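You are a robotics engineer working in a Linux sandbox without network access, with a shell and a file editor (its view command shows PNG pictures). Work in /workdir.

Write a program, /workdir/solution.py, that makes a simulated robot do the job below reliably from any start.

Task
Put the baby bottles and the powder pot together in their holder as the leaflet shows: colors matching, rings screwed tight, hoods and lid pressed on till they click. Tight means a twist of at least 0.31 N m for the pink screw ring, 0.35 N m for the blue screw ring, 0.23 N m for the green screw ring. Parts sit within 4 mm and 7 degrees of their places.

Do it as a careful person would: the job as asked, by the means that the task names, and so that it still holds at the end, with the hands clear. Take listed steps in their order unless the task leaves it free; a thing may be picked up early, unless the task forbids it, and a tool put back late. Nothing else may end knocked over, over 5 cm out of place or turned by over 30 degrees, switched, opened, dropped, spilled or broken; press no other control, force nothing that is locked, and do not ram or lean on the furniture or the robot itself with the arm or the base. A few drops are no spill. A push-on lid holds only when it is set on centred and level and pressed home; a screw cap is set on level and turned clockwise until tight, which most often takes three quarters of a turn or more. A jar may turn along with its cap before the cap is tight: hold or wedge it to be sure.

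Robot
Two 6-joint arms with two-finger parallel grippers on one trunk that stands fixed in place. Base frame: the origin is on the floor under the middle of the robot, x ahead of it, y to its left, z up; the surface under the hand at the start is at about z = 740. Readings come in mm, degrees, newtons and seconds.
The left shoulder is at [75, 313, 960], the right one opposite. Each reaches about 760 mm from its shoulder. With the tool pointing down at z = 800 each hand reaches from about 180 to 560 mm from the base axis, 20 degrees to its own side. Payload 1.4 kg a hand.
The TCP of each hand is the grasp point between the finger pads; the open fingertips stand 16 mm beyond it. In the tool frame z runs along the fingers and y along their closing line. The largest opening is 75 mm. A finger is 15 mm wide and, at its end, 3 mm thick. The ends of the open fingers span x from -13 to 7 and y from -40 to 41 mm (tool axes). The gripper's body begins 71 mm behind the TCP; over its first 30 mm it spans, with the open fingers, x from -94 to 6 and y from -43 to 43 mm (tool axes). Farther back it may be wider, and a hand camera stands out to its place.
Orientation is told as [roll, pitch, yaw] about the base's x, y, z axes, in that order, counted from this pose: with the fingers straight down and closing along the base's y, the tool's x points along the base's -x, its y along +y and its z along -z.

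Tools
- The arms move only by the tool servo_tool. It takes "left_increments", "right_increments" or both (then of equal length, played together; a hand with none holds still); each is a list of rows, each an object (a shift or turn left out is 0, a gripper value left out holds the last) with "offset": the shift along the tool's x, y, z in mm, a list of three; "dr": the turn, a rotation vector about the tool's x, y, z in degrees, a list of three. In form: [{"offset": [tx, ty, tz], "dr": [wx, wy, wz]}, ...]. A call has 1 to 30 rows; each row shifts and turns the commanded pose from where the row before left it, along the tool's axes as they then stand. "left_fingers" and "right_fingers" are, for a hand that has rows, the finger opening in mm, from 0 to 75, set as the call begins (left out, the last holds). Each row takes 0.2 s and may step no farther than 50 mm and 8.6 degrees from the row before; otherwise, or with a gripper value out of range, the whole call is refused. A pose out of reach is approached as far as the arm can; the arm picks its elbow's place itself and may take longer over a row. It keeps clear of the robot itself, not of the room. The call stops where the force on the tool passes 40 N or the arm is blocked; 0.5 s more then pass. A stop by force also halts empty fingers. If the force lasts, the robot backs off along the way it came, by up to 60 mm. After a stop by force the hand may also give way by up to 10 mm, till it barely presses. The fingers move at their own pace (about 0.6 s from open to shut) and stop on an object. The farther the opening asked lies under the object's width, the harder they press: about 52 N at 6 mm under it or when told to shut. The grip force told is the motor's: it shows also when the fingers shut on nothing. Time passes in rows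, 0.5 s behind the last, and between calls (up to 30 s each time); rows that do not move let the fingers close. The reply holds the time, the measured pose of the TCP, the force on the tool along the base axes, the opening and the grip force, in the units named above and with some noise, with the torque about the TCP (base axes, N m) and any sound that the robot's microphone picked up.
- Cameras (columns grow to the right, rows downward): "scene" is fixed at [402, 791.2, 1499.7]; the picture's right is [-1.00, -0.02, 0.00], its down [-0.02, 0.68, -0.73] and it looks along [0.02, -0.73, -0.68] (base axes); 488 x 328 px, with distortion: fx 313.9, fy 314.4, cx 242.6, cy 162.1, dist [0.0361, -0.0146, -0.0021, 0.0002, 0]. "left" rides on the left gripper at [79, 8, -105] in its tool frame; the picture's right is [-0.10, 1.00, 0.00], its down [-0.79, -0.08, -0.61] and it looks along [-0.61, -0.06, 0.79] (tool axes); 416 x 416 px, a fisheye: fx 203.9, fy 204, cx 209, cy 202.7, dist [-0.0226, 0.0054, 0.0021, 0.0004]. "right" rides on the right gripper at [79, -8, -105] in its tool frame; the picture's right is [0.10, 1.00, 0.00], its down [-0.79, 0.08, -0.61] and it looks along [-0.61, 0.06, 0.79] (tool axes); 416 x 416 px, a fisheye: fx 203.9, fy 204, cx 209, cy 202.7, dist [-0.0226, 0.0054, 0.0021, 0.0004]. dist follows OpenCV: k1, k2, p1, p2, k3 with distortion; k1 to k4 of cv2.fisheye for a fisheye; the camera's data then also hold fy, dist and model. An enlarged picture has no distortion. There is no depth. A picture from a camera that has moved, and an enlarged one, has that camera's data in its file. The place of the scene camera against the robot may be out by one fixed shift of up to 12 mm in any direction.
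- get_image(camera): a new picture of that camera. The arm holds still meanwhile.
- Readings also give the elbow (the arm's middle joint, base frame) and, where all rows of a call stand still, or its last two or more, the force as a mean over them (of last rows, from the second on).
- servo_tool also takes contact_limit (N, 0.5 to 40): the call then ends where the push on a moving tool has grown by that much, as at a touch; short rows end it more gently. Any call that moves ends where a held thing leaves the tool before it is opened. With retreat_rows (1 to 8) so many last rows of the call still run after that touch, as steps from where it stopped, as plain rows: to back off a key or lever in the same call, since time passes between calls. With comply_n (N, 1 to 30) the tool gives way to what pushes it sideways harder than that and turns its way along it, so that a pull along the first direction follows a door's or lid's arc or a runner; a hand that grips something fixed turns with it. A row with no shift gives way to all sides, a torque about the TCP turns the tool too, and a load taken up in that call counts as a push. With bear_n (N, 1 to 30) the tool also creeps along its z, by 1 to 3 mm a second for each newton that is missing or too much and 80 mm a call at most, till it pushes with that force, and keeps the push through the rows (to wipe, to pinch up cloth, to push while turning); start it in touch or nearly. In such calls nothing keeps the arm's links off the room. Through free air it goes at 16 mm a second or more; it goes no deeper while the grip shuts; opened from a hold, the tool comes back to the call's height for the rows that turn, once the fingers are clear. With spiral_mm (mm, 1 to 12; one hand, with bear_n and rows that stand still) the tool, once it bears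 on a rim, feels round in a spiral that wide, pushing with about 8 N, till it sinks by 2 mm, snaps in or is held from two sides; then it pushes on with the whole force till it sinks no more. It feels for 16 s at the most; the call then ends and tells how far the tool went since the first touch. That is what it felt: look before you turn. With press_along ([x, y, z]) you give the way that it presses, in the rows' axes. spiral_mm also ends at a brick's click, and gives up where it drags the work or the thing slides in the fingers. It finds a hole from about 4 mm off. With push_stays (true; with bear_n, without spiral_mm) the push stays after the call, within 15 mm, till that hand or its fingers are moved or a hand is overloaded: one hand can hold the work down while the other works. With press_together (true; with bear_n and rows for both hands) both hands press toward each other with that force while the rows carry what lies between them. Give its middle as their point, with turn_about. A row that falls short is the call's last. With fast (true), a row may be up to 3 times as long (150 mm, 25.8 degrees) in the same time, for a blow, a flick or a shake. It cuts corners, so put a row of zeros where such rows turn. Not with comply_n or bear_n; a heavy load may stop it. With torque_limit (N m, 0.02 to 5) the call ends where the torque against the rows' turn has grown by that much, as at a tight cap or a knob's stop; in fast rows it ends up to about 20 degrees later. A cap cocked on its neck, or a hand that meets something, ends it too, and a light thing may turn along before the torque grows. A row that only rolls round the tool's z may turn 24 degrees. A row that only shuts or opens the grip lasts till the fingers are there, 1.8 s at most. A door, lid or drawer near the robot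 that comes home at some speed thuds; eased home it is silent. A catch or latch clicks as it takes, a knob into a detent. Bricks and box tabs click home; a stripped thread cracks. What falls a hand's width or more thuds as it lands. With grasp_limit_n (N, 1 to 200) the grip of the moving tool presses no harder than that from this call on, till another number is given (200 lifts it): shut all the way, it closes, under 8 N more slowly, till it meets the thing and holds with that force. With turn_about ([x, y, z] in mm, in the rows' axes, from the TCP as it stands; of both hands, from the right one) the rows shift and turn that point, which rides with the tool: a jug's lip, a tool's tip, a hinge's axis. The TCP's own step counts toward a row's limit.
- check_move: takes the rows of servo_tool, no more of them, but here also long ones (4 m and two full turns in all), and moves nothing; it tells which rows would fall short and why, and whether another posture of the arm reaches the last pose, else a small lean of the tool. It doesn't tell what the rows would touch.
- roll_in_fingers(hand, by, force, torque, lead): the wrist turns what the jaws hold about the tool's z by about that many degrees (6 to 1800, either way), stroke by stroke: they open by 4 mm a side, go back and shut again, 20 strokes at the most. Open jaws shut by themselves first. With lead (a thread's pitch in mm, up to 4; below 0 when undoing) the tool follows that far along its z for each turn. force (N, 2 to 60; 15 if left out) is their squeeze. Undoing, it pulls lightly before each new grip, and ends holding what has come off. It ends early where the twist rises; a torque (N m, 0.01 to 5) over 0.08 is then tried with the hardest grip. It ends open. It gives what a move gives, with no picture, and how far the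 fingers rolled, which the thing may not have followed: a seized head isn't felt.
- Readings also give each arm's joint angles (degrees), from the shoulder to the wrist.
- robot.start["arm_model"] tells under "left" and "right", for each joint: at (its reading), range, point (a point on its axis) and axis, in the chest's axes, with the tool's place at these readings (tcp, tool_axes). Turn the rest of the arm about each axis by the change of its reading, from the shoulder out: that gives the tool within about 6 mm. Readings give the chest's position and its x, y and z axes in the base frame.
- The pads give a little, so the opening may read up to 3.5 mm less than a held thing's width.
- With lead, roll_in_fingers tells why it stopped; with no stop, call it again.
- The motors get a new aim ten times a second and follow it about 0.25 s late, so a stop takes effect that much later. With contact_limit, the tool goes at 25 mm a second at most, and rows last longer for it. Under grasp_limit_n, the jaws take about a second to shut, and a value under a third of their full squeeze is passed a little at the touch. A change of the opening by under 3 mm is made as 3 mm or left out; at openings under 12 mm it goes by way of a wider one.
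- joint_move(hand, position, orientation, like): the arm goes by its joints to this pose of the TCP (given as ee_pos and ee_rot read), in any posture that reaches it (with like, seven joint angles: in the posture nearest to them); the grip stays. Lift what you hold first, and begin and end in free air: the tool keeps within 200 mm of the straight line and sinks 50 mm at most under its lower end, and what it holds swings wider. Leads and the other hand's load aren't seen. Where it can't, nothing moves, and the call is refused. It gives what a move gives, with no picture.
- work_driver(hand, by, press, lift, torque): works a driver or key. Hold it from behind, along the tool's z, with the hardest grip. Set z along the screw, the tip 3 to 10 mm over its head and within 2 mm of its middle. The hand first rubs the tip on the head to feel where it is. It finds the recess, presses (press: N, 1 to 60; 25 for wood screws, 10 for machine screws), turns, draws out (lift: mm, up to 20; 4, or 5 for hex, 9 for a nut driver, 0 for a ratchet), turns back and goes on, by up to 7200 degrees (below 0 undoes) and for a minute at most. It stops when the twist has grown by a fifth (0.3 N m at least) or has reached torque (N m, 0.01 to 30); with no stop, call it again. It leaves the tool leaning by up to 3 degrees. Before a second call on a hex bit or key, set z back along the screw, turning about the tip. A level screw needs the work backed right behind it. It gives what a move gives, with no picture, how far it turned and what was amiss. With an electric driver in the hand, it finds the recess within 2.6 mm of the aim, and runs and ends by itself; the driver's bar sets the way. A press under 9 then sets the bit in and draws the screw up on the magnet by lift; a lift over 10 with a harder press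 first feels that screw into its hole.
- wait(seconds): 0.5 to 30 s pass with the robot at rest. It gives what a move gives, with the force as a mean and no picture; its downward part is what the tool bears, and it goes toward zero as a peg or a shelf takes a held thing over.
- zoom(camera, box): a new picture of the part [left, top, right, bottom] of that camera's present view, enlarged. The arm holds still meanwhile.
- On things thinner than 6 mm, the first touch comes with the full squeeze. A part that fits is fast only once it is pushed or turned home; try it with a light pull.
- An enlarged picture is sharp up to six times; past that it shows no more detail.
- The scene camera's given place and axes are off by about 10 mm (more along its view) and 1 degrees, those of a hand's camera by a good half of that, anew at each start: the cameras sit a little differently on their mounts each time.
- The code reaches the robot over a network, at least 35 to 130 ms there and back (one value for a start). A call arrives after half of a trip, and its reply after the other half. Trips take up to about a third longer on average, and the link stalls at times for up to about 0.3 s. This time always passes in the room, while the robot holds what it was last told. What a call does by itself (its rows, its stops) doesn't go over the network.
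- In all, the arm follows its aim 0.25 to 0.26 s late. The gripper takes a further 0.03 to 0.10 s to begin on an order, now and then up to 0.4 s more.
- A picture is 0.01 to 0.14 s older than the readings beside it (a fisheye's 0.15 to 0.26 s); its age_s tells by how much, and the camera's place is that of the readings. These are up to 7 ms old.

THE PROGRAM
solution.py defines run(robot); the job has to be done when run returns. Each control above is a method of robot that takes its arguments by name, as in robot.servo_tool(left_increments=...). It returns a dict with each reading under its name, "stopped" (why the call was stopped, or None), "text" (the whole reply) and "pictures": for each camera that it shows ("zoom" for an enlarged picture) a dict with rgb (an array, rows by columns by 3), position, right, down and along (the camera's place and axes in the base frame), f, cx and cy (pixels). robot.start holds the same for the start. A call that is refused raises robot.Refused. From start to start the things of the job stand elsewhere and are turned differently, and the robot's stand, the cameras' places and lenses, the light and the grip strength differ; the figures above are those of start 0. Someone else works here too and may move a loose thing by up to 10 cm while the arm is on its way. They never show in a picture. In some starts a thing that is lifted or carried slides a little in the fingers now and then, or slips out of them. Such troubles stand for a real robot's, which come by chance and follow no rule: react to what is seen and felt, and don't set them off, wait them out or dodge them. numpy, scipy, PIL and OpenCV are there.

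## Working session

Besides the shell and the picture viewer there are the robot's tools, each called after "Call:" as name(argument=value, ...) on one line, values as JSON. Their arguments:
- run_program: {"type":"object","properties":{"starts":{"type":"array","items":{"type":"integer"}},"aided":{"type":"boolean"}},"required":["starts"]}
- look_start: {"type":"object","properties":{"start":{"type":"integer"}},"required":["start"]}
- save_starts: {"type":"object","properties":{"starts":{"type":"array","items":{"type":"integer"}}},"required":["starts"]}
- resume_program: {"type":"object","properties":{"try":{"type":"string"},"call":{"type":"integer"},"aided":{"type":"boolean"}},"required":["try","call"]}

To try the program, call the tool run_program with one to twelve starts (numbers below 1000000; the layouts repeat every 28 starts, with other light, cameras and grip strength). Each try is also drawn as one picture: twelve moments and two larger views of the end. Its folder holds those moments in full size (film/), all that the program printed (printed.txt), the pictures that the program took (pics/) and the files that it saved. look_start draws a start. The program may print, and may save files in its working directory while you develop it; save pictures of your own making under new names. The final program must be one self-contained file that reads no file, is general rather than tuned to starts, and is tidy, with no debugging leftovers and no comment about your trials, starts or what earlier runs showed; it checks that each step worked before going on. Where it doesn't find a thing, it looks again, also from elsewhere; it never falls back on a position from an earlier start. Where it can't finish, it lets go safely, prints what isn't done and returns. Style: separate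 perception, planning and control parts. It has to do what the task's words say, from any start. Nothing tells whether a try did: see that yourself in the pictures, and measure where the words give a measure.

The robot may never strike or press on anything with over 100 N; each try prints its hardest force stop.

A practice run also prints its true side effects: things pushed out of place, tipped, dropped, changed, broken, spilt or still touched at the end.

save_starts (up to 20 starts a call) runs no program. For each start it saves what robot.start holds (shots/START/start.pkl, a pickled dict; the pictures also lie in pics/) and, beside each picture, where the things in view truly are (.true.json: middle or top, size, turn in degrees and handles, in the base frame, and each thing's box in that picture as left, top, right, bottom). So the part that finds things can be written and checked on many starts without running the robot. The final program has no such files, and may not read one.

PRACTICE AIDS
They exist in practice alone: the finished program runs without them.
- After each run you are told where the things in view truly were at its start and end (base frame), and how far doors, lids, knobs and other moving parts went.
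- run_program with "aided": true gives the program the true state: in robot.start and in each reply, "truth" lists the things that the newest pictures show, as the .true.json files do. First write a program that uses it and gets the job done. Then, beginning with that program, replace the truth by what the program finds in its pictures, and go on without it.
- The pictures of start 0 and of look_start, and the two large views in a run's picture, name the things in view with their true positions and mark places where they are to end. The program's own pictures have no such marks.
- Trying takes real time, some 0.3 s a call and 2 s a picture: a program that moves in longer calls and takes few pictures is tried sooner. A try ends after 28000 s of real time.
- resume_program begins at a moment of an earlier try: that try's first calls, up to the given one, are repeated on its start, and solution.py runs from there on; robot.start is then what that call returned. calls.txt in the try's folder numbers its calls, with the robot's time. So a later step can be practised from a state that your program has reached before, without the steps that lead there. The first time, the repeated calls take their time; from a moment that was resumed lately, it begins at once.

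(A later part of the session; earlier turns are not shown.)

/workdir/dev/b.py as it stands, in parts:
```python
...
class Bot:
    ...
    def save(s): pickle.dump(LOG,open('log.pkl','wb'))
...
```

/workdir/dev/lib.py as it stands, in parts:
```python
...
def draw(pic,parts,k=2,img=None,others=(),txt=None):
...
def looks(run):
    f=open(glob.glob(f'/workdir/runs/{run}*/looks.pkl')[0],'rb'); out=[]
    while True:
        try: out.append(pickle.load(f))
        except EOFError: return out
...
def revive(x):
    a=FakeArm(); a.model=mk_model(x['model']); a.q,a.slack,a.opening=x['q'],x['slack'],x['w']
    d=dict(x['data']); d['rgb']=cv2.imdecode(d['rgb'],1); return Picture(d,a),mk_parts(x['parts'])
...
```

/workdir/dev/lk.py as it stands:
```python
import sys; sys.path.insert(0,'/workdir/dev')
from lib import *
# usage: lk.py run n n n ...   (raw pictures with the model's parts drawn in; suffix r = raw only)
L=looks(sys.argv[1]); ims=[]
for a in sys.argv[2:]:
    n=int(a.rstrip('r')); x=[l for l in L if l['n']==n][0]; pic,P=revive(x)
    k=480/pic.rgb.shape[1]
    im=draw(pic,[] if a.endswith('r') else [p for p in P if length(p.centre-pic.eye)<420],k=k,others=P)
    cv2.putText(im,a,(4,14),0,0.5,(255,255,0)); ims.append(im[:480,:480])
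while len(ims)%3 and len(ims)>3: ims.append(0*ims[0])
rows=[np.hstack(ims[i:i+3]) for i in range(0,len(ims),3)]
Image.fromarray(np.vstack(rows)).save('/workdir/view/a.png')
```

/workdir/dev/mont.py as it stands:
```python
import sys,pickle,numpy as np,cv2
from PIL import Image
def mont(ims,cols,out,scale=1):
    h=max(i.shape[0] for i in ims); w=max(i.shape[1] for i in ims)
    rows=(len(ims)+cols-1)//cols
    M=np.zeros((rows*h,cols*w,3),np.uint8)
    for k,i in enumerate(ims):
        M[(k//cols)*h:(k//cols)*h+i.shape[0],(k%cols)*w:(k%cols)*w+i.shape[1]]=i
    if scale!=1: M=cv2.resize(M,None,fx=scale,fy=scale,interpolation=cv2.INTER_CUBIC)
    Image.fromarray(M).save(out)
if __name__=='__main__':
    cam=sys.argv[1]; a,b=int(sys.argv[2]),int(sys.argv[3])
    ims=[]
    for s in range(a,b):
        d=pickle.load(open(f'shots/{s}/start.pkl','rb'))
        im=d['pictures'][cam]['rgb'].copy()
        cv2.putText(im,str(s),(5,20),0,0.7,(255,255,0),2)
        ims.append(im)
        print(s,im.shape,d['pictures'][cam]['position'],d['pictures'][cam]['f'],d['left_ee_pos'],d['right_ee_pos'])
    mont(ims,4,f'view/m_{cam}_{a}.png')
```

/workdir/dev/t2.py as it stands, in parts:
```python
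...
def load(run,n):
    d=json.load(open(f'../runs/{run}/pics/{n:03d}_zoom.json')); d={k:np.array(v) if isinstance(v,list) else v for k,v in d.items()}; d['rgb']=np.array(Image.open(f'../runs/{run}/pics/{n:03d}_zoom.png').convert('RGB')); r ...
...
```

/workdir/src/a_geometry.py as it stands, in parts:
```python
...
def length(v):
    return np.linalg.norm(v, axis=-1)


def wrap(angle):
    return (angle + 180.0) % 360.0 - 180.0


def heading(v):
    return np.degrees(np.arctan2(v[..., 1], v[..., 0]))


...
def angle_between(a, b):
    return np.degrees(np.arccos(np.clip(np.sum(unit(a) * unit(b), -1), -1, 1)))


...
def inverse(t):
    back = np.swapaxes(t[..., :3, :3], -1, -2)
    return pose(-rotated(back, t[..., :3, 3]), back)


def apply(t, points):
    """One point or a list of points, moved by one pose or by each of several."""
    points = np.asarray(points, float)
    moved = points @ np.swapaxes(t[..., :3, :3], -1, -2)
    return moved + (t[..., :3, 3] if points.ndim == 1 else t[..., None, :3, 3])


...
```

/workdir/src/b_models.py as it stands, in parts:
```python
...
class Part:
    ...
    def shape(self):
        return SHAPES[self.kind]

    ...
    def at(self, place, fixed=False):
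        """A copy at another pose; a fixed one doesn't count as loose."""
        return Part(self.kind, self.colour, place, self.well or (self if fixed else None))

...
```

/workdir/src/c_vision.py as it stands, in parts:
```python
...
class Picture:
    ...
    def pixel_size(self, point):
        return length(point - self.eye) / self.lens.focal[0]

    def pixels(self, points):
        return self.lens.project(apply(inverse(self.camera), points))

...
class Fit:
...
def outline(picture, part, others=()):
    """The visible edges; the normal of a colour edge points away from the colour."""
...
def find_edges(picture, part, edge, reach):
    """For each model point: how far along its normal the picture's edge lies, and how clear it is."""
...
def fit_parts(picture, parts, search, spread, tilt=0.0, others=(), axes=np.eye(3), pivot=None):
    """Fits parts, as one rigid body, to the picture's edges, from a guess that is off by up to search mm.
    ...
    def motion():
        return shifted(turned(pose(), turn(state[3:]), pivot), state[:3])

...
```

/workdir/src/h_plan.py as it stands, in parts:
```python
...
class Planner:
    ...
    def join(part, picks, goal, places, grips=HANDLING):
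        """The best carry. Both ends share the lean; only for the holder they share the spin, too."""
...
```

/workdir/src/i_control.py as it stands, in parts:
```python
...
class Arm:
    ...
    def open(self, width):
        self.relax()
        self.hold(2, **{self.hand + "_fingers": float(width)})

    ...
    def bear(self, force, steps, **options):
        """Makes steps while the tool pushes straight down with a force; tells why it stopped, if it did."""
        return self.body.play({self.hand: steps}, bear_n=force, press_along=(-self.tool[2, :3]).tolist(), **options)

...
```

```bash
cd /workdir; awk '/take . Carry.*teal vent/{f=1} f{print}' runs/030_start20/log.txt | grep -v "~ fit_parts pic[0-9]* \['[a-z]*'\]" | sed -E "s/\{'stops so far[^}]*\}//; s/press_along= //" | cut -c1-230 | head -150
```

```text
 922.5 #458  take R Carry(right teal vent@[ 406.2 -505.1  757.4]/85 lean 42 -> seat [ 388. -247.  863.] lean -42 cost 2.8)
 925.9 #461    ~ judge pic130 Sight 0.92 teal vent@[ 411.2 -506.1  757.9]/84 d[ 5.  -0.9  0.5] [vent tube [441.0, -524.0, 756.0] yaw -123.0 tilt 88 z[730.0, 783.0]]
 928.1 #462    centre [ 1.1 -1.1  2.3] -> [ 1.1 -1.1  2.3] 0
 930.9 #463    . r 6 grasp_limit_n=22 right_fingers=0 T[ 406.5 -500.7  761.4] yaw -36 lean 42 F [-0.11, 0.24, 0.65] M [-0.03, -0.03, -0.01] w 33.6   
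 932.5 #464    take -> True 
 932.5 #464  seat R green well@[ 387.9 -246.8  768. ]/0
 932.5 #464    sight_seat R green well@[ 387.9 -246.8  768. ]/0
 938.5 #466      ~ fit_parts pic131 ['well', 'well', 'well', 'well'] Fit q0.36 s0.63 d[1.9 1.7 1.8]
 938.5 #466      ~ fit_parts pic131 ['well', 'well', 'well', 'well'] Fit q0.36 s0.63 d[1.9 1.7 1.8]
 938.5 #466      look_at_held R
 938.5 #467        ~ fit_tilted pic132 teal vent@[ 388.9 -197.4  971.3]/2 d[ 0.4 -0.9 -1.7] score 0.66 [vent tube [391.0, -199.0, 937.0] yaw -112.0 tilt 3 z[885.0, 988.0]]
 938.5 #467        look_at_held -> None inside [-62.1  -1.7  74.6] axis [ 65.   2. -76.]
 938.5 #468      sight_seat -> (T[ 389.  -246.5  888.4] yaw -88 lean -41, [ 389.6 -245.   791.4]) 
 938.5 #468    lower_on R T[ 389.  -246.5  888.4] yaw -88 lean -41 [ 389.6 -245.   791.4]
 944.9 #470      . r 8 contact_limit=16 T[ 387.9 -245.5  888.9] yaw -88 lean -41 F [-1.7, 1.5, 0.1] M [-0.01, 0.05, 0.01] w 33.6   
 944.9 #470      look_at_held R
 944.9 #471        ~ fit_tilted pic134 teal vent@[ 388.4 -244.   879.9]/1 d[-0. -0.  0.] score 0.62 [vent tube [391.0, -246.0, 844.0] yaw -111.0 tilt 5 z[792.0, 896.0]]
 944.9 #471        look_at_held -> None inside [-61.3  -2.2  75.1] axis [ 64.   3. -77.]
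 944.9 #471      lower_on -> 0.50 
 948.2 #473    inspect R teal vent@[ 387.9 -246.8  863. ]/0 [ 389.6 -245.   791.4]
 948.2 #474      ~ fit_tilted pic135 teal vent@[ 389.2 -245.7  860.8]/0 d[ -0.4  -0.8 -18.6] score 0.92 [vent tube [393.0, -244.0, 825.0] yaw -115.0 tilt 0 z[775.0, 875.0]]
 948.2 #474  === step, cpu 73
 948.2 #474  take R Carry(right amber teat@[ 319.2 -571.1  748. ]/0 lean -5 -> seat [ 388. -247.  873.] lean -5 cost 0.9)
 951.6 #477    ~ judge pic137 Sight 0.91 amber teat@[ 316.1 -575.5  750.2]/0 d[0.  0.7 2.2] [rubber teat [321.0, -574.0, 758.0] yaw -122.0 tilt 0 z[740.0, 776.0]]
 958.1 #481    centre [-1.7 -0.6 -1.1] -> [-1.2  1.   2.6] 3
 961.0 #482    . r 6 grasp_limit_n=10 right_fingers=0 T[ 318.4 -576.8  761.4] yaw -49 lean -4 F [-0.02, 0.24, 0.26] M [-0.02, -0.01, -0.01] w 26.6   
 962.5 #483    . r 5  T[ 318.6 -577.9  791.7] yaw -49 lean -4 F [-0.7, -0.1, -0.7] M [-0.06, -0.01, -0.02] w 21.1  stopped in row 3 (right hand): the held thing left the tool; the commanded pose is now the measured one {'stopped i
 962.5 #483    MISHAP the right arm was stopped
 962.5 #483  let_go
 962.5 #483    put_away R
 970.6 #489  === step, cpu 74
 970.6 #489  look_round
1011.5 #520    ~ fit_parts pic139 ['well', 'well', 'well', 'well'] Fit q0.45 s0.63 d[3.  1.1 0.2]
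1011.5 #520    ~ fit_parts pic139 ['well', 'well', 'well', 'well'] Fit q0.45 s0.63 d[3.  1.1 0.2]
1011.5 #520    ~ fit_parts pic141 ['well', 'well', 'well', 'well'] Fit q0.36 s0.67 d[ 1.7  0.8 -0.3]
1011.5 #520    ~ fit_parts pic141 ['well', 'well', 'well', 'well'] Fit q0.36 s0.67 d[ 1.7  0.8 -0.3]
1011.5 #520    ~ fit_parts pic143 ['well', 'well', 'well', 'well'] Fit q0.49 s0.70 d[-0.2 -0.2  0.6]
1011.5 #520    ~ fit_parts pic145 ['well', 'well', 'well', 'well'] Fit q0.49 s0.63 d[-2.5 -1.3 -0.8]
1011.5 #520    ~ review pic145 moved [] gone ['pink bottle', 'blue bottle']
1011.5 #520    ~ fit_parts pic147 ['well', 'well', 'well', 'well'] Fit q0.34 s0.68 d[-5.1  1.1  1.4]
1011.5 #520    ~ fit_parts pic147 ['well', 'well', 'well', 'well'] Fit q0.34 s0.68 d[-5.1  1.1  1.4]
1011.5 #520    ~ review pic147 moved [] gone ['blue bottle']
1011.5 #520    ~ fit_parts pic149 ['well', 'well', 'well', 'well'] Fit q0.28 s0.42 d[-1.7  2.1 -0.1]
1011.5 #520    ~ fit_parts pic149 ['well', 'well', 'well', 'well'] Fit q0.28 s0.42 d[-1.7  2.1 -0.1]
1011.5 #520    ~ fit_parts pic151 ['well', 'well', 'well', 'well'] Fit q0.34 s0.65 d[-3.   1.7  0.1]
1011.5 #520    ~ fit_parts pic151 ['well', 'well', 'well', 'well'] Fit q0.34 s0.65 d[-3.   1.7  0.1]
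1011.5 #520    ~ fit_parts pic155 ['well', 'well', 'well', 'well'] Fit q0.56 s0.63 d[ 3.2  2.5 -0.9]
1011.5 #520    ~ fit_parts pic157 ['well', 'well', 'well', 'well'] Fit q0.47 s0.69 d[-0.7 -0.2 -0.2]
1011.5 #520  take R Carry(right amber teat@[ 316.4 -574.5  748. ]/0 lean 5 -> seat [ 391. -245.  873.] lean 5 cost 0.9)
1026.3 #524    ~ judge pic159 Sight 0.90 amber teat@[ 318.2 -577.1  749.9]/0 d[ 1.7 -2.5  1.9] [rubber teat [322.0, -574.0, 758.0] yaw -126.0 tilt 0 z[740.0, 776.0]]
1028.4 #525    centre [-0.8  0.7 -1.8] -> [-0.8  0.7 -1.8] 0
1031.6 #526    . r 6 grasp_limit_n=10 right_fingers=0 T[ 317.6 -576.4  764.6] yaw -49 lean 5 F [0.03, 0.28, 1.39] M [0.0, -0.02, -0.02] w 20.8   
1033.3 #527    take -> True 
1033.3 #527  seat R green well@[ 390.7 -245.   768. ]/0
1033.3 #527    sight_seat R green well@[ 390.7 -245.   768. ]/0
1036.7 #529      ~ fit_parts pic160 ['well', 'well', 'well', 'well'] Fit q0.43 s0.64 d[-1.3 -1.3  1.7]
1036.7 #529      ~ fit_parts pic160 ['well', 'well', 'well', 'well'] Fit q0.43 s0.64 d[-1.3 -1.3  1.7]
1036.7 #529      look_at_held R
1036.7 #530        ~ fit_tilted pic161 amber teat@[ 416.8 -294.3  911.7]/6 d[ 1.1 -3.  -4.8] score 0.56 [rubber teat [419.0, -290.0, 925.0] yaw -126.0 tilt 0 z[907.0, 944.0]]
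1036.7 #530        ~ fit_tilted pic161 amber teat@[ 415.9 -291.2  916.8]/0 d[0.2 0.1 0.3] score 0.88 [rubber teat [419.0, -290.0, 925.0] yaw -126.0 tilt 0 z[907.0, 944.0]]
1036.7 #530        look_at_held -> None inside [ 1.1  0.2 22.4] axis [  -9.    1. -100.]
1036.7 #531      ~ fit_parts pic162 ['bottle', 'vent'] Fit q0.74 s1.00 d[-0.3  0.2  0. ]
1036.7 #531      sight_seat -> (T[ 389.1 -245.7  887.4] yaw -49 lean 5, [ 389.9 -246.1  865. ]) 
1036.7 #531    lower_on R T[ 389.1 -245.7  887.4] yaw -49 lean 5 [ 389.9 -246.1  865. ]
1040.3 #533      centre [  0.3   0.7 -14.9] -> [  0.3   0.7 -14.9] 0
1042.5 #534      . r 5 contact_limit=16 T[ 389.  -246.3  889. ] yaw -49 lean 5 F [-0.8, 0.2, 0.8] M [-0.02, 0.04, 0.0] w 25.9   
1042.5 #534      look_at_held R
1042.5 #535        ~ fit_tilted pic163 amber teat@[ 390.1 -246.9  874.4]/1 d[ 0.2 -0.2 -0.3] score 0.80 [rubber teat [392.0, -246.0, 884.0] yaw -126.0 tilt 1 z[865.0, 902.0]]
1042.5 #535        ~ fit_tilted pic163 amber teat@[ 384.9 -242.3  884. ]/5 d[-4.9  4.4  9.3] score 0.46 [rubber teat [392.0, -246.0, 884.0] yaw -126.0 tilt 1 z[865.0, 902.0]]
1042.5 #535        look_at_held -> None inside [ 1.   0.2 22.7] axis [-10.   1. -99.]
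1042.5 #535      lower_on -> 1.35 
1045.3 #537    inspect R amber teat@[ 390.2 -246.3  873. ]/0 [ 389.9 -246.1  865. ]
1045.3 #538      ~ fit_tilted pic164 amber teat@[ 389.5 -247.1  874.5]/0 d[-0.4 -1.   1.5] score 0.86 [rubber teat [392.0, -245.0, 883.0] yaw -126.0 tilt 0 z[865.0, 901.0]]
1045.3 #538  === step, cpu 84
1045.3 #538  take R Carry(right green ring@[ 267.9 -335.7  755. ]/0 lean 0 -> seat [ 390. -246.  864.] lean 0 cost 0.1)
1048.0 #540    ~ fit_parts pic165 ['well', 'well', 'well', 'well'] Fit q0.58 s0.69 d[1.3 0.9 0.2]
1048.0 #541    ~ judge pic166 Sight 0.82 green ring@[ 270.  -335.1  756.6]/0 d[2.  0.6 1.6] [green screw ring [272.0, -333.0, 751.0] yaw 86.0 tilt 0 z[740.0, 761.0]]
1050.4 #542    centre [-0.1 -0.9  0.7] -> [-0.1 -0.9  0.7] 0
1052.8 #543    . r 6 grasp_limit_n=45 right_fingers=0 T[ 269.9 -334.3  758.5] yaw -49 lean 0 F [0.0, -0.21, 1.92] M [-0.09, 0.09, -0.01] w 51.2   
1054.3 #544    take -> True 
1054.3 #544  seat R green well@[ 390.8 -245.4  768. ]/0
1054.3 #544    sight_seat R green well@[ 390.8 -245.4  768. ]/0
1056.5 #546      ~ fit_parts pic167 ['well', 'well', 'well', 'well'] Fit q0.45 s0.67 d[-1.8 -0.2  0.9]
1056.5 #546      look_at_held R
1056.5 #547        ~ fit_tilted pic168 green ring@[ 391.8 -297.5  938.8]/1 d[ 0.4 -0.  -0.4] score 0.97 [green screw ring [395.0, -297.0, 933.0] yaw 86.0 tilt 0 z[922.0, 944.0]]
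1056.5 #547        look_at_held -> None inside [-1.1  0.2 17.3] axis [   1.    0. -100.]
1056.5 #548      ~ fit_parts pic169 ['bottle', 'vent', 'teat'] Fit q0.60 s1.00 d[-0.6 -1.1  0.8]
1056.5 #548      sight_seat -> (T[ 388.  -246.2  873.8] yaw -49 lean -1, [ 388.8 -246.7  856.5]) 
1056.5 #548    lower_on R T[ 388.  -246.2  873.8] yaw -49 lean -1 [ 388.8 -246.7  856.5]
1065.3 #553      centre [ -0.8   0.2 -17. ] -> [  0.9  -0.2 -13.1] 3
1066.7 #554      . r 3 contact_limit=16 T[ 389.4 -246.4  877.1] yaw -49 lean 0 F [0.2, 0.1, 0.5] M [0.05, 0.0, 0.03] w 51.2   
1068.4 #555      . r 6 bear_n=5 T[ 389.5 -246.1  873.7] yaw -49 lean 0 F [0.21, 0.45, 4.15] M [-0.08, 0.05, 0.01] w 51.2   
1068.4 #555      lower_on -> -0.11 
1072.3 #558    inspect R green ring@[ 389.5 -245.6  864.3]/0 [ 388.8 -246.7  856.5]
1072.3 #559      ~ fit_tilted pic170 green ring@[ 389.8 -245.9  872.3]/1 d[1.  0.8 0.8] score 0.90 [green screw ring [393.0, -244.0, 866.0] yaw 86.0 tilt 0 z[856.0, 877.0]]
1072.3 #559  === step, cpu 85
1072.3 #559  tighten green ring@[ 389.5 -245.6  864.3]/0
1078.7 #561    ~ fit_parts pic171 ['well', 'well', 'well', 'well'] Fit q0.39 s0.61 d[-2.   0.7 -0.9]
1078.7 #561    ~ fit_parts pic171 ['well', 'well', 'well', 'well'] Fit q0.39 s0.61 d[-2.   0.7 -0.9]
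1078.7 #562    ~ fit_tilted pic172 green ring@[ 389.4 -246.1  871.8]/0 d[-0.1 -0.5  3.5] score 0.90 [green screw ring [393.0, -244.0, 866.0] yaw 86.0 tilt 0 z[856.0, 877.0]]
1082.2 #564    screw R arr(19, 4, 4)
1084.4 #565      . r 6 grasp_limit_n=45 right_fingers=0 T[ 388.6 -247.4  865.3] yaw 129 lean 0 F [-1.1, -0.23, 1.12] M [0.0, 0.06, 0.03] w 51.2   
1090.8 #566      . r 29 bear_n=16 T[ 390.  -246.4  861.4] yaw -49 lean 0 F [-0.9, -1.9, 15.5] M [-0.35, 0.35, 0.08] w 51.2   
1098.5 #569    screw R arr(19, 4, 4)
1100.9 #570      . r 6 grasp_limit_n=45 right_fingers=0 T[ 389.  -244.7  866.7] yaw 130 lean 0 F [1.32, 0.39, -0.04] M [-0.03, -0.03, -0.02] w 51.2   
1107.4 #571      . r 30 bear_n=16 T[ 390.  -247.2  863.2] yaw -49 lean 1 F [0.3, -1.0, 18.0] M [-0.28, 0.36, 0.07] w 51.2   
1115.2 #574    screw R arr(19, 4, 4)
1117.3 #575      . r 6 grasp_limit_n=45 right_fingers=0 T[ 389.3 -245.8  865.9] yaw 130 lean 0 F [0.23, 0.28, -0.17] M [-0.04, -0.03, 0.02] w 51.2   
1123.9 #576      . r 30 bear_n=16 T[ 390.6 -247.1  862.2] yaw -49 lean 0 F [0.5, -1.1, 17.8] M [-0.3, 0.35, 0.03] w 51.2   
1131.6 #579    screw R arr(19, 4, 4)
1133.8 #580      . r 6 grasp_limit_n=45 right_fingers=0 T[ 389.2 -244.2  866.7] yaw 130 lean 0 F [1.62, 0.62, 0.19] M [-0.01, 0.03, -0.02] w 51.2   
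1140.3 #581      . r 30 bear_n=16 T[ 390.5 -246.6  864.2] yaw -48 lean 1 F [-0.2, -1.5, 14.2] M [-0.23, 0.44, 0.12] w 51.2   
1148.6 #587    TRUE before ring [394.0, -245.0, 860.0] tilt 0/0 rel 55.0 holder [393.0, -203.0, 757.0] yaw -89.0 tilt 0
1148.6 #587    twist R green ring@[ 389.5 -245.6  864.3]/0 [ 1.  0. -0.] 14.00
1150.6 #588      . r 6 grasp_limit_n=59 right_fingers=0 T[ 389.  -247.9  867.1] yaw 10 lean 0 F [0.26, 0.0, 1.46] M [-0.03, -0.02, 0.0] w 50.2   
1152.4 #589      . r 6 bear_n=9 T[ 388.9 -248.   866. ] yaw 10 lean 0 F [0.58, 0.17, 6.88] M [-0.14, -0.04, -0.02] w 50.2   
1156.1 #591      . r 22 torque_limit=0.35 T[ 388.6 -271.   868.3] yaw 8 lean 2 F [0.0, 0.2, 2.8] M [-0.15, -0.04, 0.18] w 50.2  stopped in row 4 (right hand): the torque grew by the amount asked; the commanded pose is now the meas
1160.8 #594      twist -> True 
1160.8 #595    TRUE after ring [394.0, -245.0, 860.0] tilt 0/0 rel 55.0 holder [393.0, -204.0, 757.0] yaw -89.0 tilt 0
1162.4 #596  === step, cpu 86
1162.4 #596  take R Carry(right yellow lid@[468.4  80.2 746. ]/0 lean -12 -> seat [ 391. -326.  806.] lean -12 cost 2.3)
1168.4 #599    ~ judge pic174 Sight 0.87 yellow lid@[467.   80.2 747.7]/0 d[-1.5 -0.   1.7] [pot lid [471.0, 82.0, 746.0] yaw -25.0 tilt 0 z[740.0, 753.0]]
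1170.5 #600    centre [-1.   0.2 -2.6] -> [-1.   0.2 -2.6] 0
1172.5 #601    . r 6 grasp_limit_n=59 right_fingers=0 T[465.5  80.3 760.3] yaw 159 lean -13 F [-0.83, -1.39, 0.81] M [0.02, 0.01, -0.01] w 50.9   
1174.0 #602    take -> True 
1174.0 #602  seat R yellow well@[ 390.8 -325.6  768. ]/0
1174.0 #602    sight_seat R yellow well@[ 390.8 -325.6  768. ]/0
1189.8 #606      ~ fit_parts pic175 ['well', 'well', 'well', 'well'] Fit q0.56 s0.58 d[ 2.2 -0.3  0.1]
1189.8 #606      look_at_held R
1189.8 #607        ~ fit_tilted pic176 yellow lid@[ 344.5 -351.2  849.9]/0 d[ 0.2 -0.1  0.5] score 0.90 [milk powder pot [395.0, -324.0, 779.0] yaw 19.0 tilt 0 z[748.0, 809.0]]
1189.8 #607        look_at_held -> None inside [-2.6  0.3 18. ] axis [ 22.  -1. -97.]
1189.8 #608      sight_seat -> (T[ 391.2 -327.7  819. ] yaw -115 lean -13, [ 392.  -326.4  800.9]) 
1189.8 #608    lower_on R T[ 391.2 -327.7  819. ] yaw -115 lean -13 [ 392.  -326.4  800.9]
1195.8 #612      centre [  0.6   1.1 -13.2] -> [  0.6  -0.2 -10.9] 2
1197.1 #613      . r 3 contact_limit=16 T[ 391.4 -327.6  820.8] yaw -115 lean -13 F [1.0, 1.2, 0.4] M [-0.01, -0.02, 0.0] w 50.9   
1198.8 #614      . r 6 bear_n=5 T[ 391.9 -327.3  819.9] yaw -115 lean -13 F [-0.76, -0.25, 4.82] M [-0.11, 0.11, 0.02] w 50.9   
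1198.8 #614      lower_on -> 0.93 
1198.8 #614    press R 0
1201.2 #615      . r 9 bear_n=16 T[ 393.7 -326.   818.4] yaw -115 lean -15 F [-3.79, -2.14, 13.57] M [-0.14, 0.13, -0.01] w 50.9   
1203.5 #616      . r 9 bear_n=24 T[ 393.7 -326.1  816.2] yaw -115 lean -16 F [-6.66, -4.77, 22.14] M [-0.11, 0.1, -0.02] w 50.9 snap  
1203.5 #616      press -> True 
1207.1 #619    inspect R yellow lid@[ 393.  -325.9  806. ]/0 [ 392.  -326.4  800.9]
1207.1 #620      ~ fit_tilted pic178 yellow lid@[ 393.7 -325.4  806.8]/1 d[ 1.7  1.  -0.1] score 0.84 [milk powder pot [396.0, -323.0, 778.0] yaw 19.0 tilt 0 z[748.0, 809.0]]
1207.1 #620  === step, cpu 88
1207.1 #620  take R Carry(right green hood@[494.4 -42.2 770. ]/0 lean 0 -> seat [ 391. -246.  893.] lean 0 cost 0.4)
1211.1 #623    ~ judge pic180 Sight 0.68 green hood@[493.7 -40.8 772.6]/0 d[-0.7  1.4  2.6] [green bottle hood [497.0, -40.0, 762.0] yaw 10.0 tilt 0 z[740.0, 785.0]]
1216.2 #626    centre [-1.9  0.  -3.8] -> [1.2 0.3 4.2] 2
1218.2 #627    . r 6 grasp_limit_n=59 right_fingers=0 T[493.3 -40.7 768.1] yaw -60 lean 0 F [-1.7, -1.14, 0.4] M [-0.01, 0.0, -0.03] w 43.8   
1219.8 #628    take -> True 
1219.8 #628  seat R green well@[ 391.5 -245.9  768. ]/0
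```

```bash
cd /workdir; ls runs | grep -E "^01[3-9]|^02[0-2]"; cut -c1-220 runs/017*/printed.txt | head -50; grep "stopped in row 4" runs/030_start20/log.txt | cut -c1-600
```

```text
013_start20
014_start20
015_start20
016_start20
017_start20
018_start20
019_start20
020_start20
021_start20
022_start20
gauge [-3.84 -2.39  0.  ]
   resync [-0.28 -0.33 -0.17  0.53 -0.07 -0.2 ] 208.9
grip       t=216.4 [ 391.4 -164.8  867.3] z [-0.   -0.01 -1.  ] F [0.46, 0.2, -0.03] M [-0.01, 0.0, -0.01] w 51.5 59.2 None None
press      t=218.2 [ 391.7 -164.7  865.4] z [ 0. -0. -1.] F [1.58, 1.01, 7.69] M [0.07, 0.17, -0.02] w 51.5 58.5 None None
wedge      t=219.7 [ 390.3 -177.6  866.3] z [ 0.02  0.12 -0.99] F [0.5, 1.1, 11.9] M [-0.11, 0.2, 0.03] w 51.5 59.2 None None
      ring [390.0, -175.0, 862.0] -99.0 7 bottle -81.0 7 rel 18.0 holder [392.0, -203.0, 757.0] -89.0
turn       t=221.1 [ 389.2 -178.4  866.5] z [ 0.02  0.13 -0.99] F [-1.8, -0.1, 10.8] M [-0.07, 0.13, 0.11] w 51.5 58.6 None None
      ring [390.0, -176.0, 862.0] -113.0 8 bottle -95.0 8 rel 18.0 holder [392.0, -203.0, 757.0] -89.0
turn       t=222.7 [ 389.6 -178.1  866.7] z [ 0.02  0.13 -0.99] F [-0.6, -1.6, 12.1] M [-0.11, 0.12, 0.09] w 51.5 59.7 None None
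      ring [390.0, -177.0, 862.0] -130.0 8 bottle -112.0 8 rel 18.0 holder [392.0, -203.0, 757.0] -89.0
turn       t=224.2 [ 388.9 -176.9  866.5] z [ 0.02  0.13 -0.99] F [-3.0, -1.8, 12.1] M [-0.27, 0.01, 0.09] w 51.5 59.2 None None
      ring [390.0, -176.0, 862.0] -145.0 8 bottle -128.0 8 rel 17.0 holder [392.0, -203.0, 757.0] -89.0
turn       t=225.6 [ 389.6 -176.6  866.6] z [ 0.02  0.14 -0.99] F [-0.9, -1.7, 12.4] M [-0.2, 0.07, 0.11] w 51.5 58.9 None None
      ring [390.0, -177.0, 862.0] -161.0 8 bottle -144.0 8 rel 17.0 holder [392.0, -203.0, 757.0] -89.0
   resync [ 0.01  0.   -0.02  0.06 -0.06  0.  ] 228.2
   resync [-0.08 -0.03  0.02 -0.18 -0.08  0.01] 230.9
grip       t=236.5 [ 392.3 -164.1  867.7] z [-0. -0. -1.] F [0.78, 0.37, -0.01] M [0.0, 0.01, -0.01] w 50.6 59.1 None None
press      t=238.2 [ 392.5 -164.5  866.1] z [ 0.01 -0.   -1.  ] F [1.35, 1.34, 8.88] M [-0.1, 0.37, -0.01] w 50.6 58.4 None None
wedge      t=239.8 [ 391.1 -185.2  866.9] z [ 0.02  0.21 -0.98] F [-3.1, 1.2, 16.0] M [-0.34, 0.09, 0.17] w 50.6 58.9 None None
      ring [390.0, -184.0, 862.0] -160.0 12 bottle -143.0 12 rel 17.0 holder [392.0, -203.0, 757.0] -89.0
turn       t=241.2 [ 392.5 -184.9  867.3] z [ 0.03  0.22 -0.97] F [-1.9, -1.1, 13.9] M [-0.36, 0.18, 0.63] w 50.6 59.5 None None
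      ring [392.0, -184.0, 862.0] -171.0 12 bottle -146.0 12 rel 25.0 holder [393.0, -204.0, 757.0] -89.0
turn       t=242.6 [ 398.  -183.   867.3] z [ 0.05  0.23 -0.97] F [-0.6, -1.0, 14.7] M [-0.27, 0.14, 0.2] w 50.6 58.5 None None
      ring [398.0, -182.0, 862.0] 172.0 11 bottle -161.0 11 rel 27.0 holder [395.0, -204.0, 757.0] -90.0
turn       t=244.1 [ 399.9 -184.   867.2] z [ 0.06  0.23 -0.97] F [-0.9, -3.0, 24.9] M [-0.23, 0.23, 0.64] w 50.6 59.0 None None
      ring [400.0, -183.0, 862.0] 158.0 12 bottle -174.0 12 rel 28.0 holder [397.0, -204.0, 757.0] -91.0
turn       t=245.5 [ 405.9 -183.6  867.1] z [ 0.08  0.22 -0.97] F [-0.8, 0.8, 13.3] M [-0.93, 0.08, 0.69] w 50.6 59.3 None None
      ring [406.0, -183.0, 862.0] 145.0 12 bottle 175.0 12 rel 30.0 holder [400.0, -204.0, 757.0] -94.0
   resync [ 0.12 -0.05 -0.03  0.06  0.   -0.03] 247.6
1156.1 #591      . r 22 torque_limit=0.35 T[ 388.6 -271.   868.3] yaw 8 lean 2 F [0.0, 0.2, 2.8] M [-0.15, -0.04, 0.18] w 50.2  stopped in row 4 (right hand): the torque grew by the amount asked; the commanded pose is now the measured one {'stopped in row 4 (right hand)': 'the torque grew by the amount asked; the commanded pose is now the measured one'}
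```

```bash
cd /workdir; python3 - <<'E'
import pickle
for s in (0,1,5):
    d=pickle.load(open(f'shots/{s}/start.pkl','rb')); print(s,[k for k in d], 'Tight' in d['text'])
E
grep -c . runs/030_start20/log.txt; OMP_NUM_THREADS=1 python3 dev/lk.py 030_start20 33 33r 63 2>&1 | tail -3; sed -n 60,100p dev/lib.py
```

```text
0 ['stopped', 'text', 'time', 'left_ee_pos', 'left_ee_rot', 'left_ft_force', 'left_ft_torque', 'left_gripper_width', 'left_grasp_force', 'left_joint angles', 'left_elbow', 'right_ee_pos', 'right_ee_rot', 'right_ft_force', 'right_ft_torque', 'right_gripper_width', 'right_grasp_force', 'right_joint angles', 'right_elbow', 'chest position', 'chest axes', 'pictures', 'arm_model'] False
1 ['stopped', 'text', 'time', 'left_ee_pos', 'left_ee_rot', 'left_ft_force', 'left_ft_torque', 'left_gripper_width', 'left_grasp_force', 'left_joint angles', 'left_elbow', 'right_ee_pos', 'right_ee_rot', 'right_ft_force', 'right_ft_torque', 'right_gripper_width', 'right_grasp_force', 'right_joint angles', 'right_elbow', 'chest position', 'chest axes', 'pictures', 'arm_model'] False
5 ['stopped', 'text', 'time', 'left_ee_pos', 'left_ee_rot', 'left_ft_force', 'left_ft_torque', 'left_gripper_width', 'left_grasp_force', 'left_joint angles', 'left_elbow', 'right_ee_pos', 'right_ee_rot', 'right_ft_force', 'right_ft_torque', 'right_gripper_width', 'right_grasp_force', 'right_joint angles', 'right_elbow', 'chest position', 'chest axes', 'pictures', 'arm_model'] False
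661
    for p in parts:
        for k,c,x in truth_list(s):
            if (k,c)==(p.kind,p.colour) and k in('ring','hood','well','bottle','pot') and length(x-p.centre)<40: A.append(x[:2]);B.append(p.centre[:2])
    A,B=np.array(A),np.array(B); a,b=A.mean(0),B.mean(0); u,_,v=np.linalg.svd((B-b).T@(A-a)); R=np.eye(3); R[:2,:2]=u@v
    return pose(np.r_[b,0]-R@np.r_[a,0],R)
def looks(run):
    f=open(glob.glob(f'/workdir/runs/{run}*/looks.pkl')[0],'rb'); out=[]
    while True:
        try: out.append(pickle.load(f))
        except EOFError: return out
def mk_model(d):
    m=ArmModel.__new__(ArmModel); m.__dict__.update(d); return m
def mk_parts(L):
    P=[Part(*p[:3]) for p in L]
    for p,l in zip(P,L): p.well=None if l[3] is None else P[l[3]]
    return P
def revive(x):
    a=FakeArm(); a.model=mk_model(x['model']); a.q,a.slack,a.opening=x['q'],x['slack'],x['w']
    d=dict(x['data']); d['rgb']=cv2.imdecode(d['rgb'],1); return Picture(d,a),mk_parts(x['parts'])
def state(run,call):
    folder=glob.glob(f'/workdir/runs/{run}*')[0]; st=pickle.load(open(f'{folder}/state_{call}.pkl','rb'))
    room=Room.__new__(Room); room.__dict__=pickle.load(open(f'{folder}/room.pkl','rb'))
    pl=Planner({h:mk_model(a['model']) for h,a in st['arms'].items()},room,mk_parts(st['parts'])); pl.front=st['front']
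    return pl,st
```

View /workdir/view/a.png

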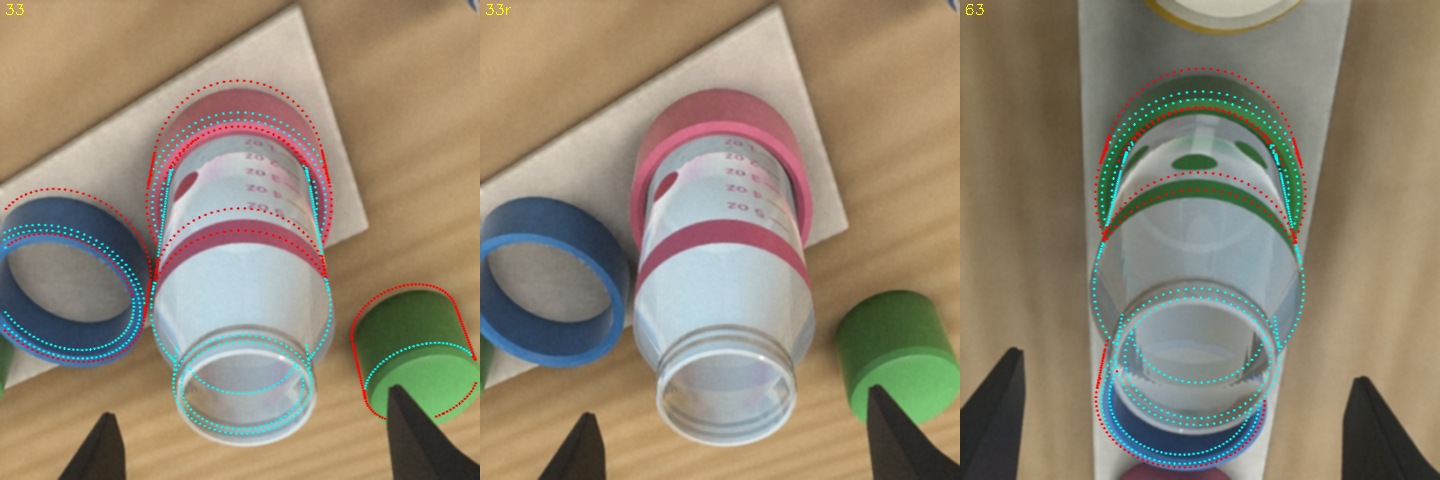

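```bash
cd /workdir; cat > dev/t14.py <<'E'
import sys; sys.path.insert(0,'/workdir/dev')
from lib import *
L={l['n']:l for l in looks('030_start20')}
for n in (33,39,45,51,57,63,69):
    pic,P=revive(L[n]); b=min((p for p in P if p.kind=='bottle' and p.well),key=lambda p:length(pic.pixels(p.centre)-pic.lens.size/2)); w=b.well
    out=[]
    for name,parts in (('bottle',[b]),('well',[w]),('both',[b,w])):
        for sz in (10,0.3):
            f=fit_parts(pic,parts,9.0,(10,10,sz),0.0,[p for p in P if p not in parts])
            out.append('%s %s q%.2f'%(name,(apply(f.motion,b.foot)-b.foot).round(1),f.quality))
    print(n,L[n]['hand'],'view %.0f'%angle_between(b.centre-pic.eye,-Z),' | '.join(out))
E
OMP_NUM_THREADS=1 python3 dev/t14.py
```

```text
33 left view 37 bottle [0.8 0.4 4.5] q0.78 | bottle [ 2.9 -0.3  0.4] q0.50 | well [ 2.3 -0.5  0. ] q0.89 | well [ 2.3 -0.5  0. ] q0.90 | both [1.2 0.2 3.9] q0.66 | both [ 2.4 -0.5  0.2] q0.66
39 right view 26 bottle [-0.6  0.5  4.2] q0.60 | bottle [0.4 1.3 0.1] q0.55 | well [ 1.5  2.3 -1.4] q0.93 | well [ 1.4  2.2 -0.3] q0.91 | both [1.  2.1 1.1] q0.50 | both [ 1.1  2.2 -0.2] q0.57
45 right view 25 bottle [-0.4  1.2  3.9] q0.71 | bottle [0.3 1.9 0.1] q0.63 | well [ 0.6  2.2 -2. ] q0.89 | well [ 0.4  2.1 -0.3] q0.85 | both [-0.2  1.3  3.3] q0.64 | both [ 0.3  2.1 -0.1] q0.80
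51 right view 25 bottle [-0.5  0.3  4.4] q0.76 | bottle [0.4 1.  0.2] q0.66 | well [ 0.6  2.1 -1.1] q0.91 | well [ 0.5  2.  -0.2] q0.92 | both [-0.4  0.3  4.3] q0.61 | both [ 0.4  1.9 -0.1] q0.69
57 right view 27 bottle [-1.7  0.8  3.8] q0.67 | bottle [-0.7  1.4  0.1] q0.64 | well [ 0.4  2.3 -1.7] q0.93 | well [ 0.2  2.2 -0.4] q0.90 | both [-0.1  1.4  1.5] q0.40 | both [ 0.   1.6 -0. ] q0.41
63 right view 29 bottle [0.6 0.6 3.2] q0.81 | bottle [0.6 1.6 0.1] q0.71 | well [-0.2  2.7 -3.1] q0.78 | well [-0.2  2.2 -0.3] q0.67 | both [0.7 0.9 2.6] q0.63 | both [0.4 1.7 0.1] q0.64
69 right view 28 bottle [-1.  -0.5  3.3] q0.70 | bottle [-0.  -0.3  0.3] q0.61 | well [ 2.3  0.7 -3.4] q0.86 | well [ 1.7  0.6 -0.3] q0.70 | both [ 1.7  0.5 -0.2] q0.47 | both [ 1.7  0.5 -0. ] q0.46
```

```bash
cd /workdir; cat > dev/t15.py <<'E'
import sys; sys.path.insert(0,'/workdir/dev')
from lib import *
import collections
L={l['n']:l for l in looks('030_start20')}
res=collections.defaultdict(list); ims=[]
for n in (33,39,45,51,57,63,69):
    pic,P=revive(L[n]); b=min((p for p in P if p.kind=='bottle' and p.well),key=lambda p:length(pic.pixels(p.centre)-pic.lens.size/2)); w=b.well
    f=fit_parts(pic,[b],9.0,(10,10,0.05),0.0,[p for p in P if p is not b]); b2=b.at(f.motion@b.pose)
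    e=outline(pic,b2,[p for p in P if p is not b]); off,cl=find_edges(pic,b2,e,5.0)
    loc=apply(inverse(b2.pose),e.points); eye=apply(inverse(b2.pose),pic.eye)
    outward=np.sign(np.sum((pic.pixels(apply(b2.pose,loc*[1.01,1.01,1]))-e.pixels)*e.normals,1))
    az=np.abs(wrap(heading(loc)-heading(eye)))
    for p,o,c,s,a in zip(loc,off,cl,outward,az):
        if c>0.2: res[(round(p[2]/2)*2,round(np.hypot(*p[:2])),['near','side','far'][int(a>55)+int(a>125)])].append(o*s*pic.pixel_size(b2.centre))
    if n in (33,63): ims.append(draw(pic,[b2],k=720/pic.rgb.shape[1],others=P[:0])[:720,:720])
for k in sorted(res):
    if len(res[k])>12: print(k,len(res[k]),np.percentile(res[k],[25,50,75]).round(2))
Image.fromarray(np.hstack(ims)).save('view/a.png')
E
OMP_NUM_THREADS=1 python3 dev/t15.py
```

```text
(2, 26, 'side') 36 [-0.97 -0.48  0.06]
(6, 26, 'side') 13 [0.14 0.26 0.33]
(8, 26, 'side') 16 [0.15 0.3  0.43]
(12, 26, 'side') 49 [-0.18  0.03  0.24]
(14, 26, 'side') 14 [0.23 0.32 0.45]
(16, 26, 'side') 14 [0.24 0.36 0.42]
(18, 26, 'near') 183 [-0.43 -0.02  0.12]
(18, 26, 'side') 75 [0.13 0.28 0.41]
(20, 26, 'side') 14 [-0.58  0.1   0.23]
(22, 26, 'side') 28 [-0.48 -0.16  0.27]
(24, 26, 'side') 14 [-1.01 -0.09  0.05]
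(26, 26, 'side') 14 [-0.9  -0.11  0.08]
(28, 26, 'side') 14 [-0.84 -0.32  0.12]
(30, 26, 'side') 14 [-0.75 -0.59  0.06]
(32, 26, 'side') 14 [-0.64 -0.45  0.13]
(34, 26, 'side') 28 [-0.5  -0.33 -0.01]
(36, 26, 'side') 14 [-0.23 -0.19 -0.13]
(38, 26, 'side') 14 [-0.11 -0.08  0.  ]
(40, 26, 'side') 14 [-0.11 -0.    0.04]
(42, 26, 'side') 14 [-0.01  0.12  0.16]
(44, 26, 'side') 14 [0.06 0.16 0.27]
(46, 26, 'side') 28 [0.14 0.26 0.34]
(48, 26, 'side') 14 [0.22 0.3  0.39]
(50, 26, 'side') 14 [0.24 0.36 0.39]
(52, 26, 'side') 14 [0.28 0.35 0.44]
(54, 26, 'side') 14 [0.29 0.4  0.44]
(56, 26, 'side') 14 [0.29 0.34 0.47]
(58, 26, 'side') 22 [-0.23 -0.    0.38]
(68, 26, 'side') 13 [0.58 0.7  0.75]
(70, 26, 'near') 192 [-0.08  0.01  0.16]
(70, 26, 'side') 37 [0.4  0.57 0.83]
(72, 26, 'side') 28 [-0.21 -0.03  0.7 ]
(74, 26, 'side') 14 [-0.08  0.09  0.16]
(76, 26, 'side') 14 [0.1  0.21 0.29]
(78, 26, 'side') 14 [0.33 0.42 0.54]
(80, 26, 'side') 28 [0.3  0.37 0.45]
(82, 26, 'near') 192 [-0.35 -0.23 -0.04]
(82, 26, 'side') 105 [0.17 0.32 0.52]
(84, 26, 'side') 151 [0.55 0.76 0.94]
(98, 16, 'far') 76 [-0.4  0.1  1. ]
(98, 16, 'side') 42 [-0.36  0.93  1.25]
(98, 18, 'side') 19 [-0.61 -0.37  0.11]
(100, 18, 'side') 14 [-0.75 -0.6  -0.25]
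(102, 18, 'side') 14 [-0.46 -0.1   0.33]
(104, 18, 'side') 14 [-0.23 -0.02  0.62]
(106, 18, 'side') 14 [-0.12  0.12  0.2 ]
(108, 18, 'side') 14 [0.16 0.31 0.43]
(110, 18, 'side') 14 [0.31 0.37 0.49]
(112, 16, 'far') 130 [-0.51 -0.09  0.34]
(112, 16, 'near') 130 [0.08 0.23 0.46]
(112, 16, 'side') 167 [0.04 0.43 0.77]
(112, 18, 'far') 149 [-0.01  0.23  0.94]
(112, 18, 'near') 149 [-0.96 -0.72 -0.35]
(112, 18, 'side') 206 [0.12 0.5  0.75]
```

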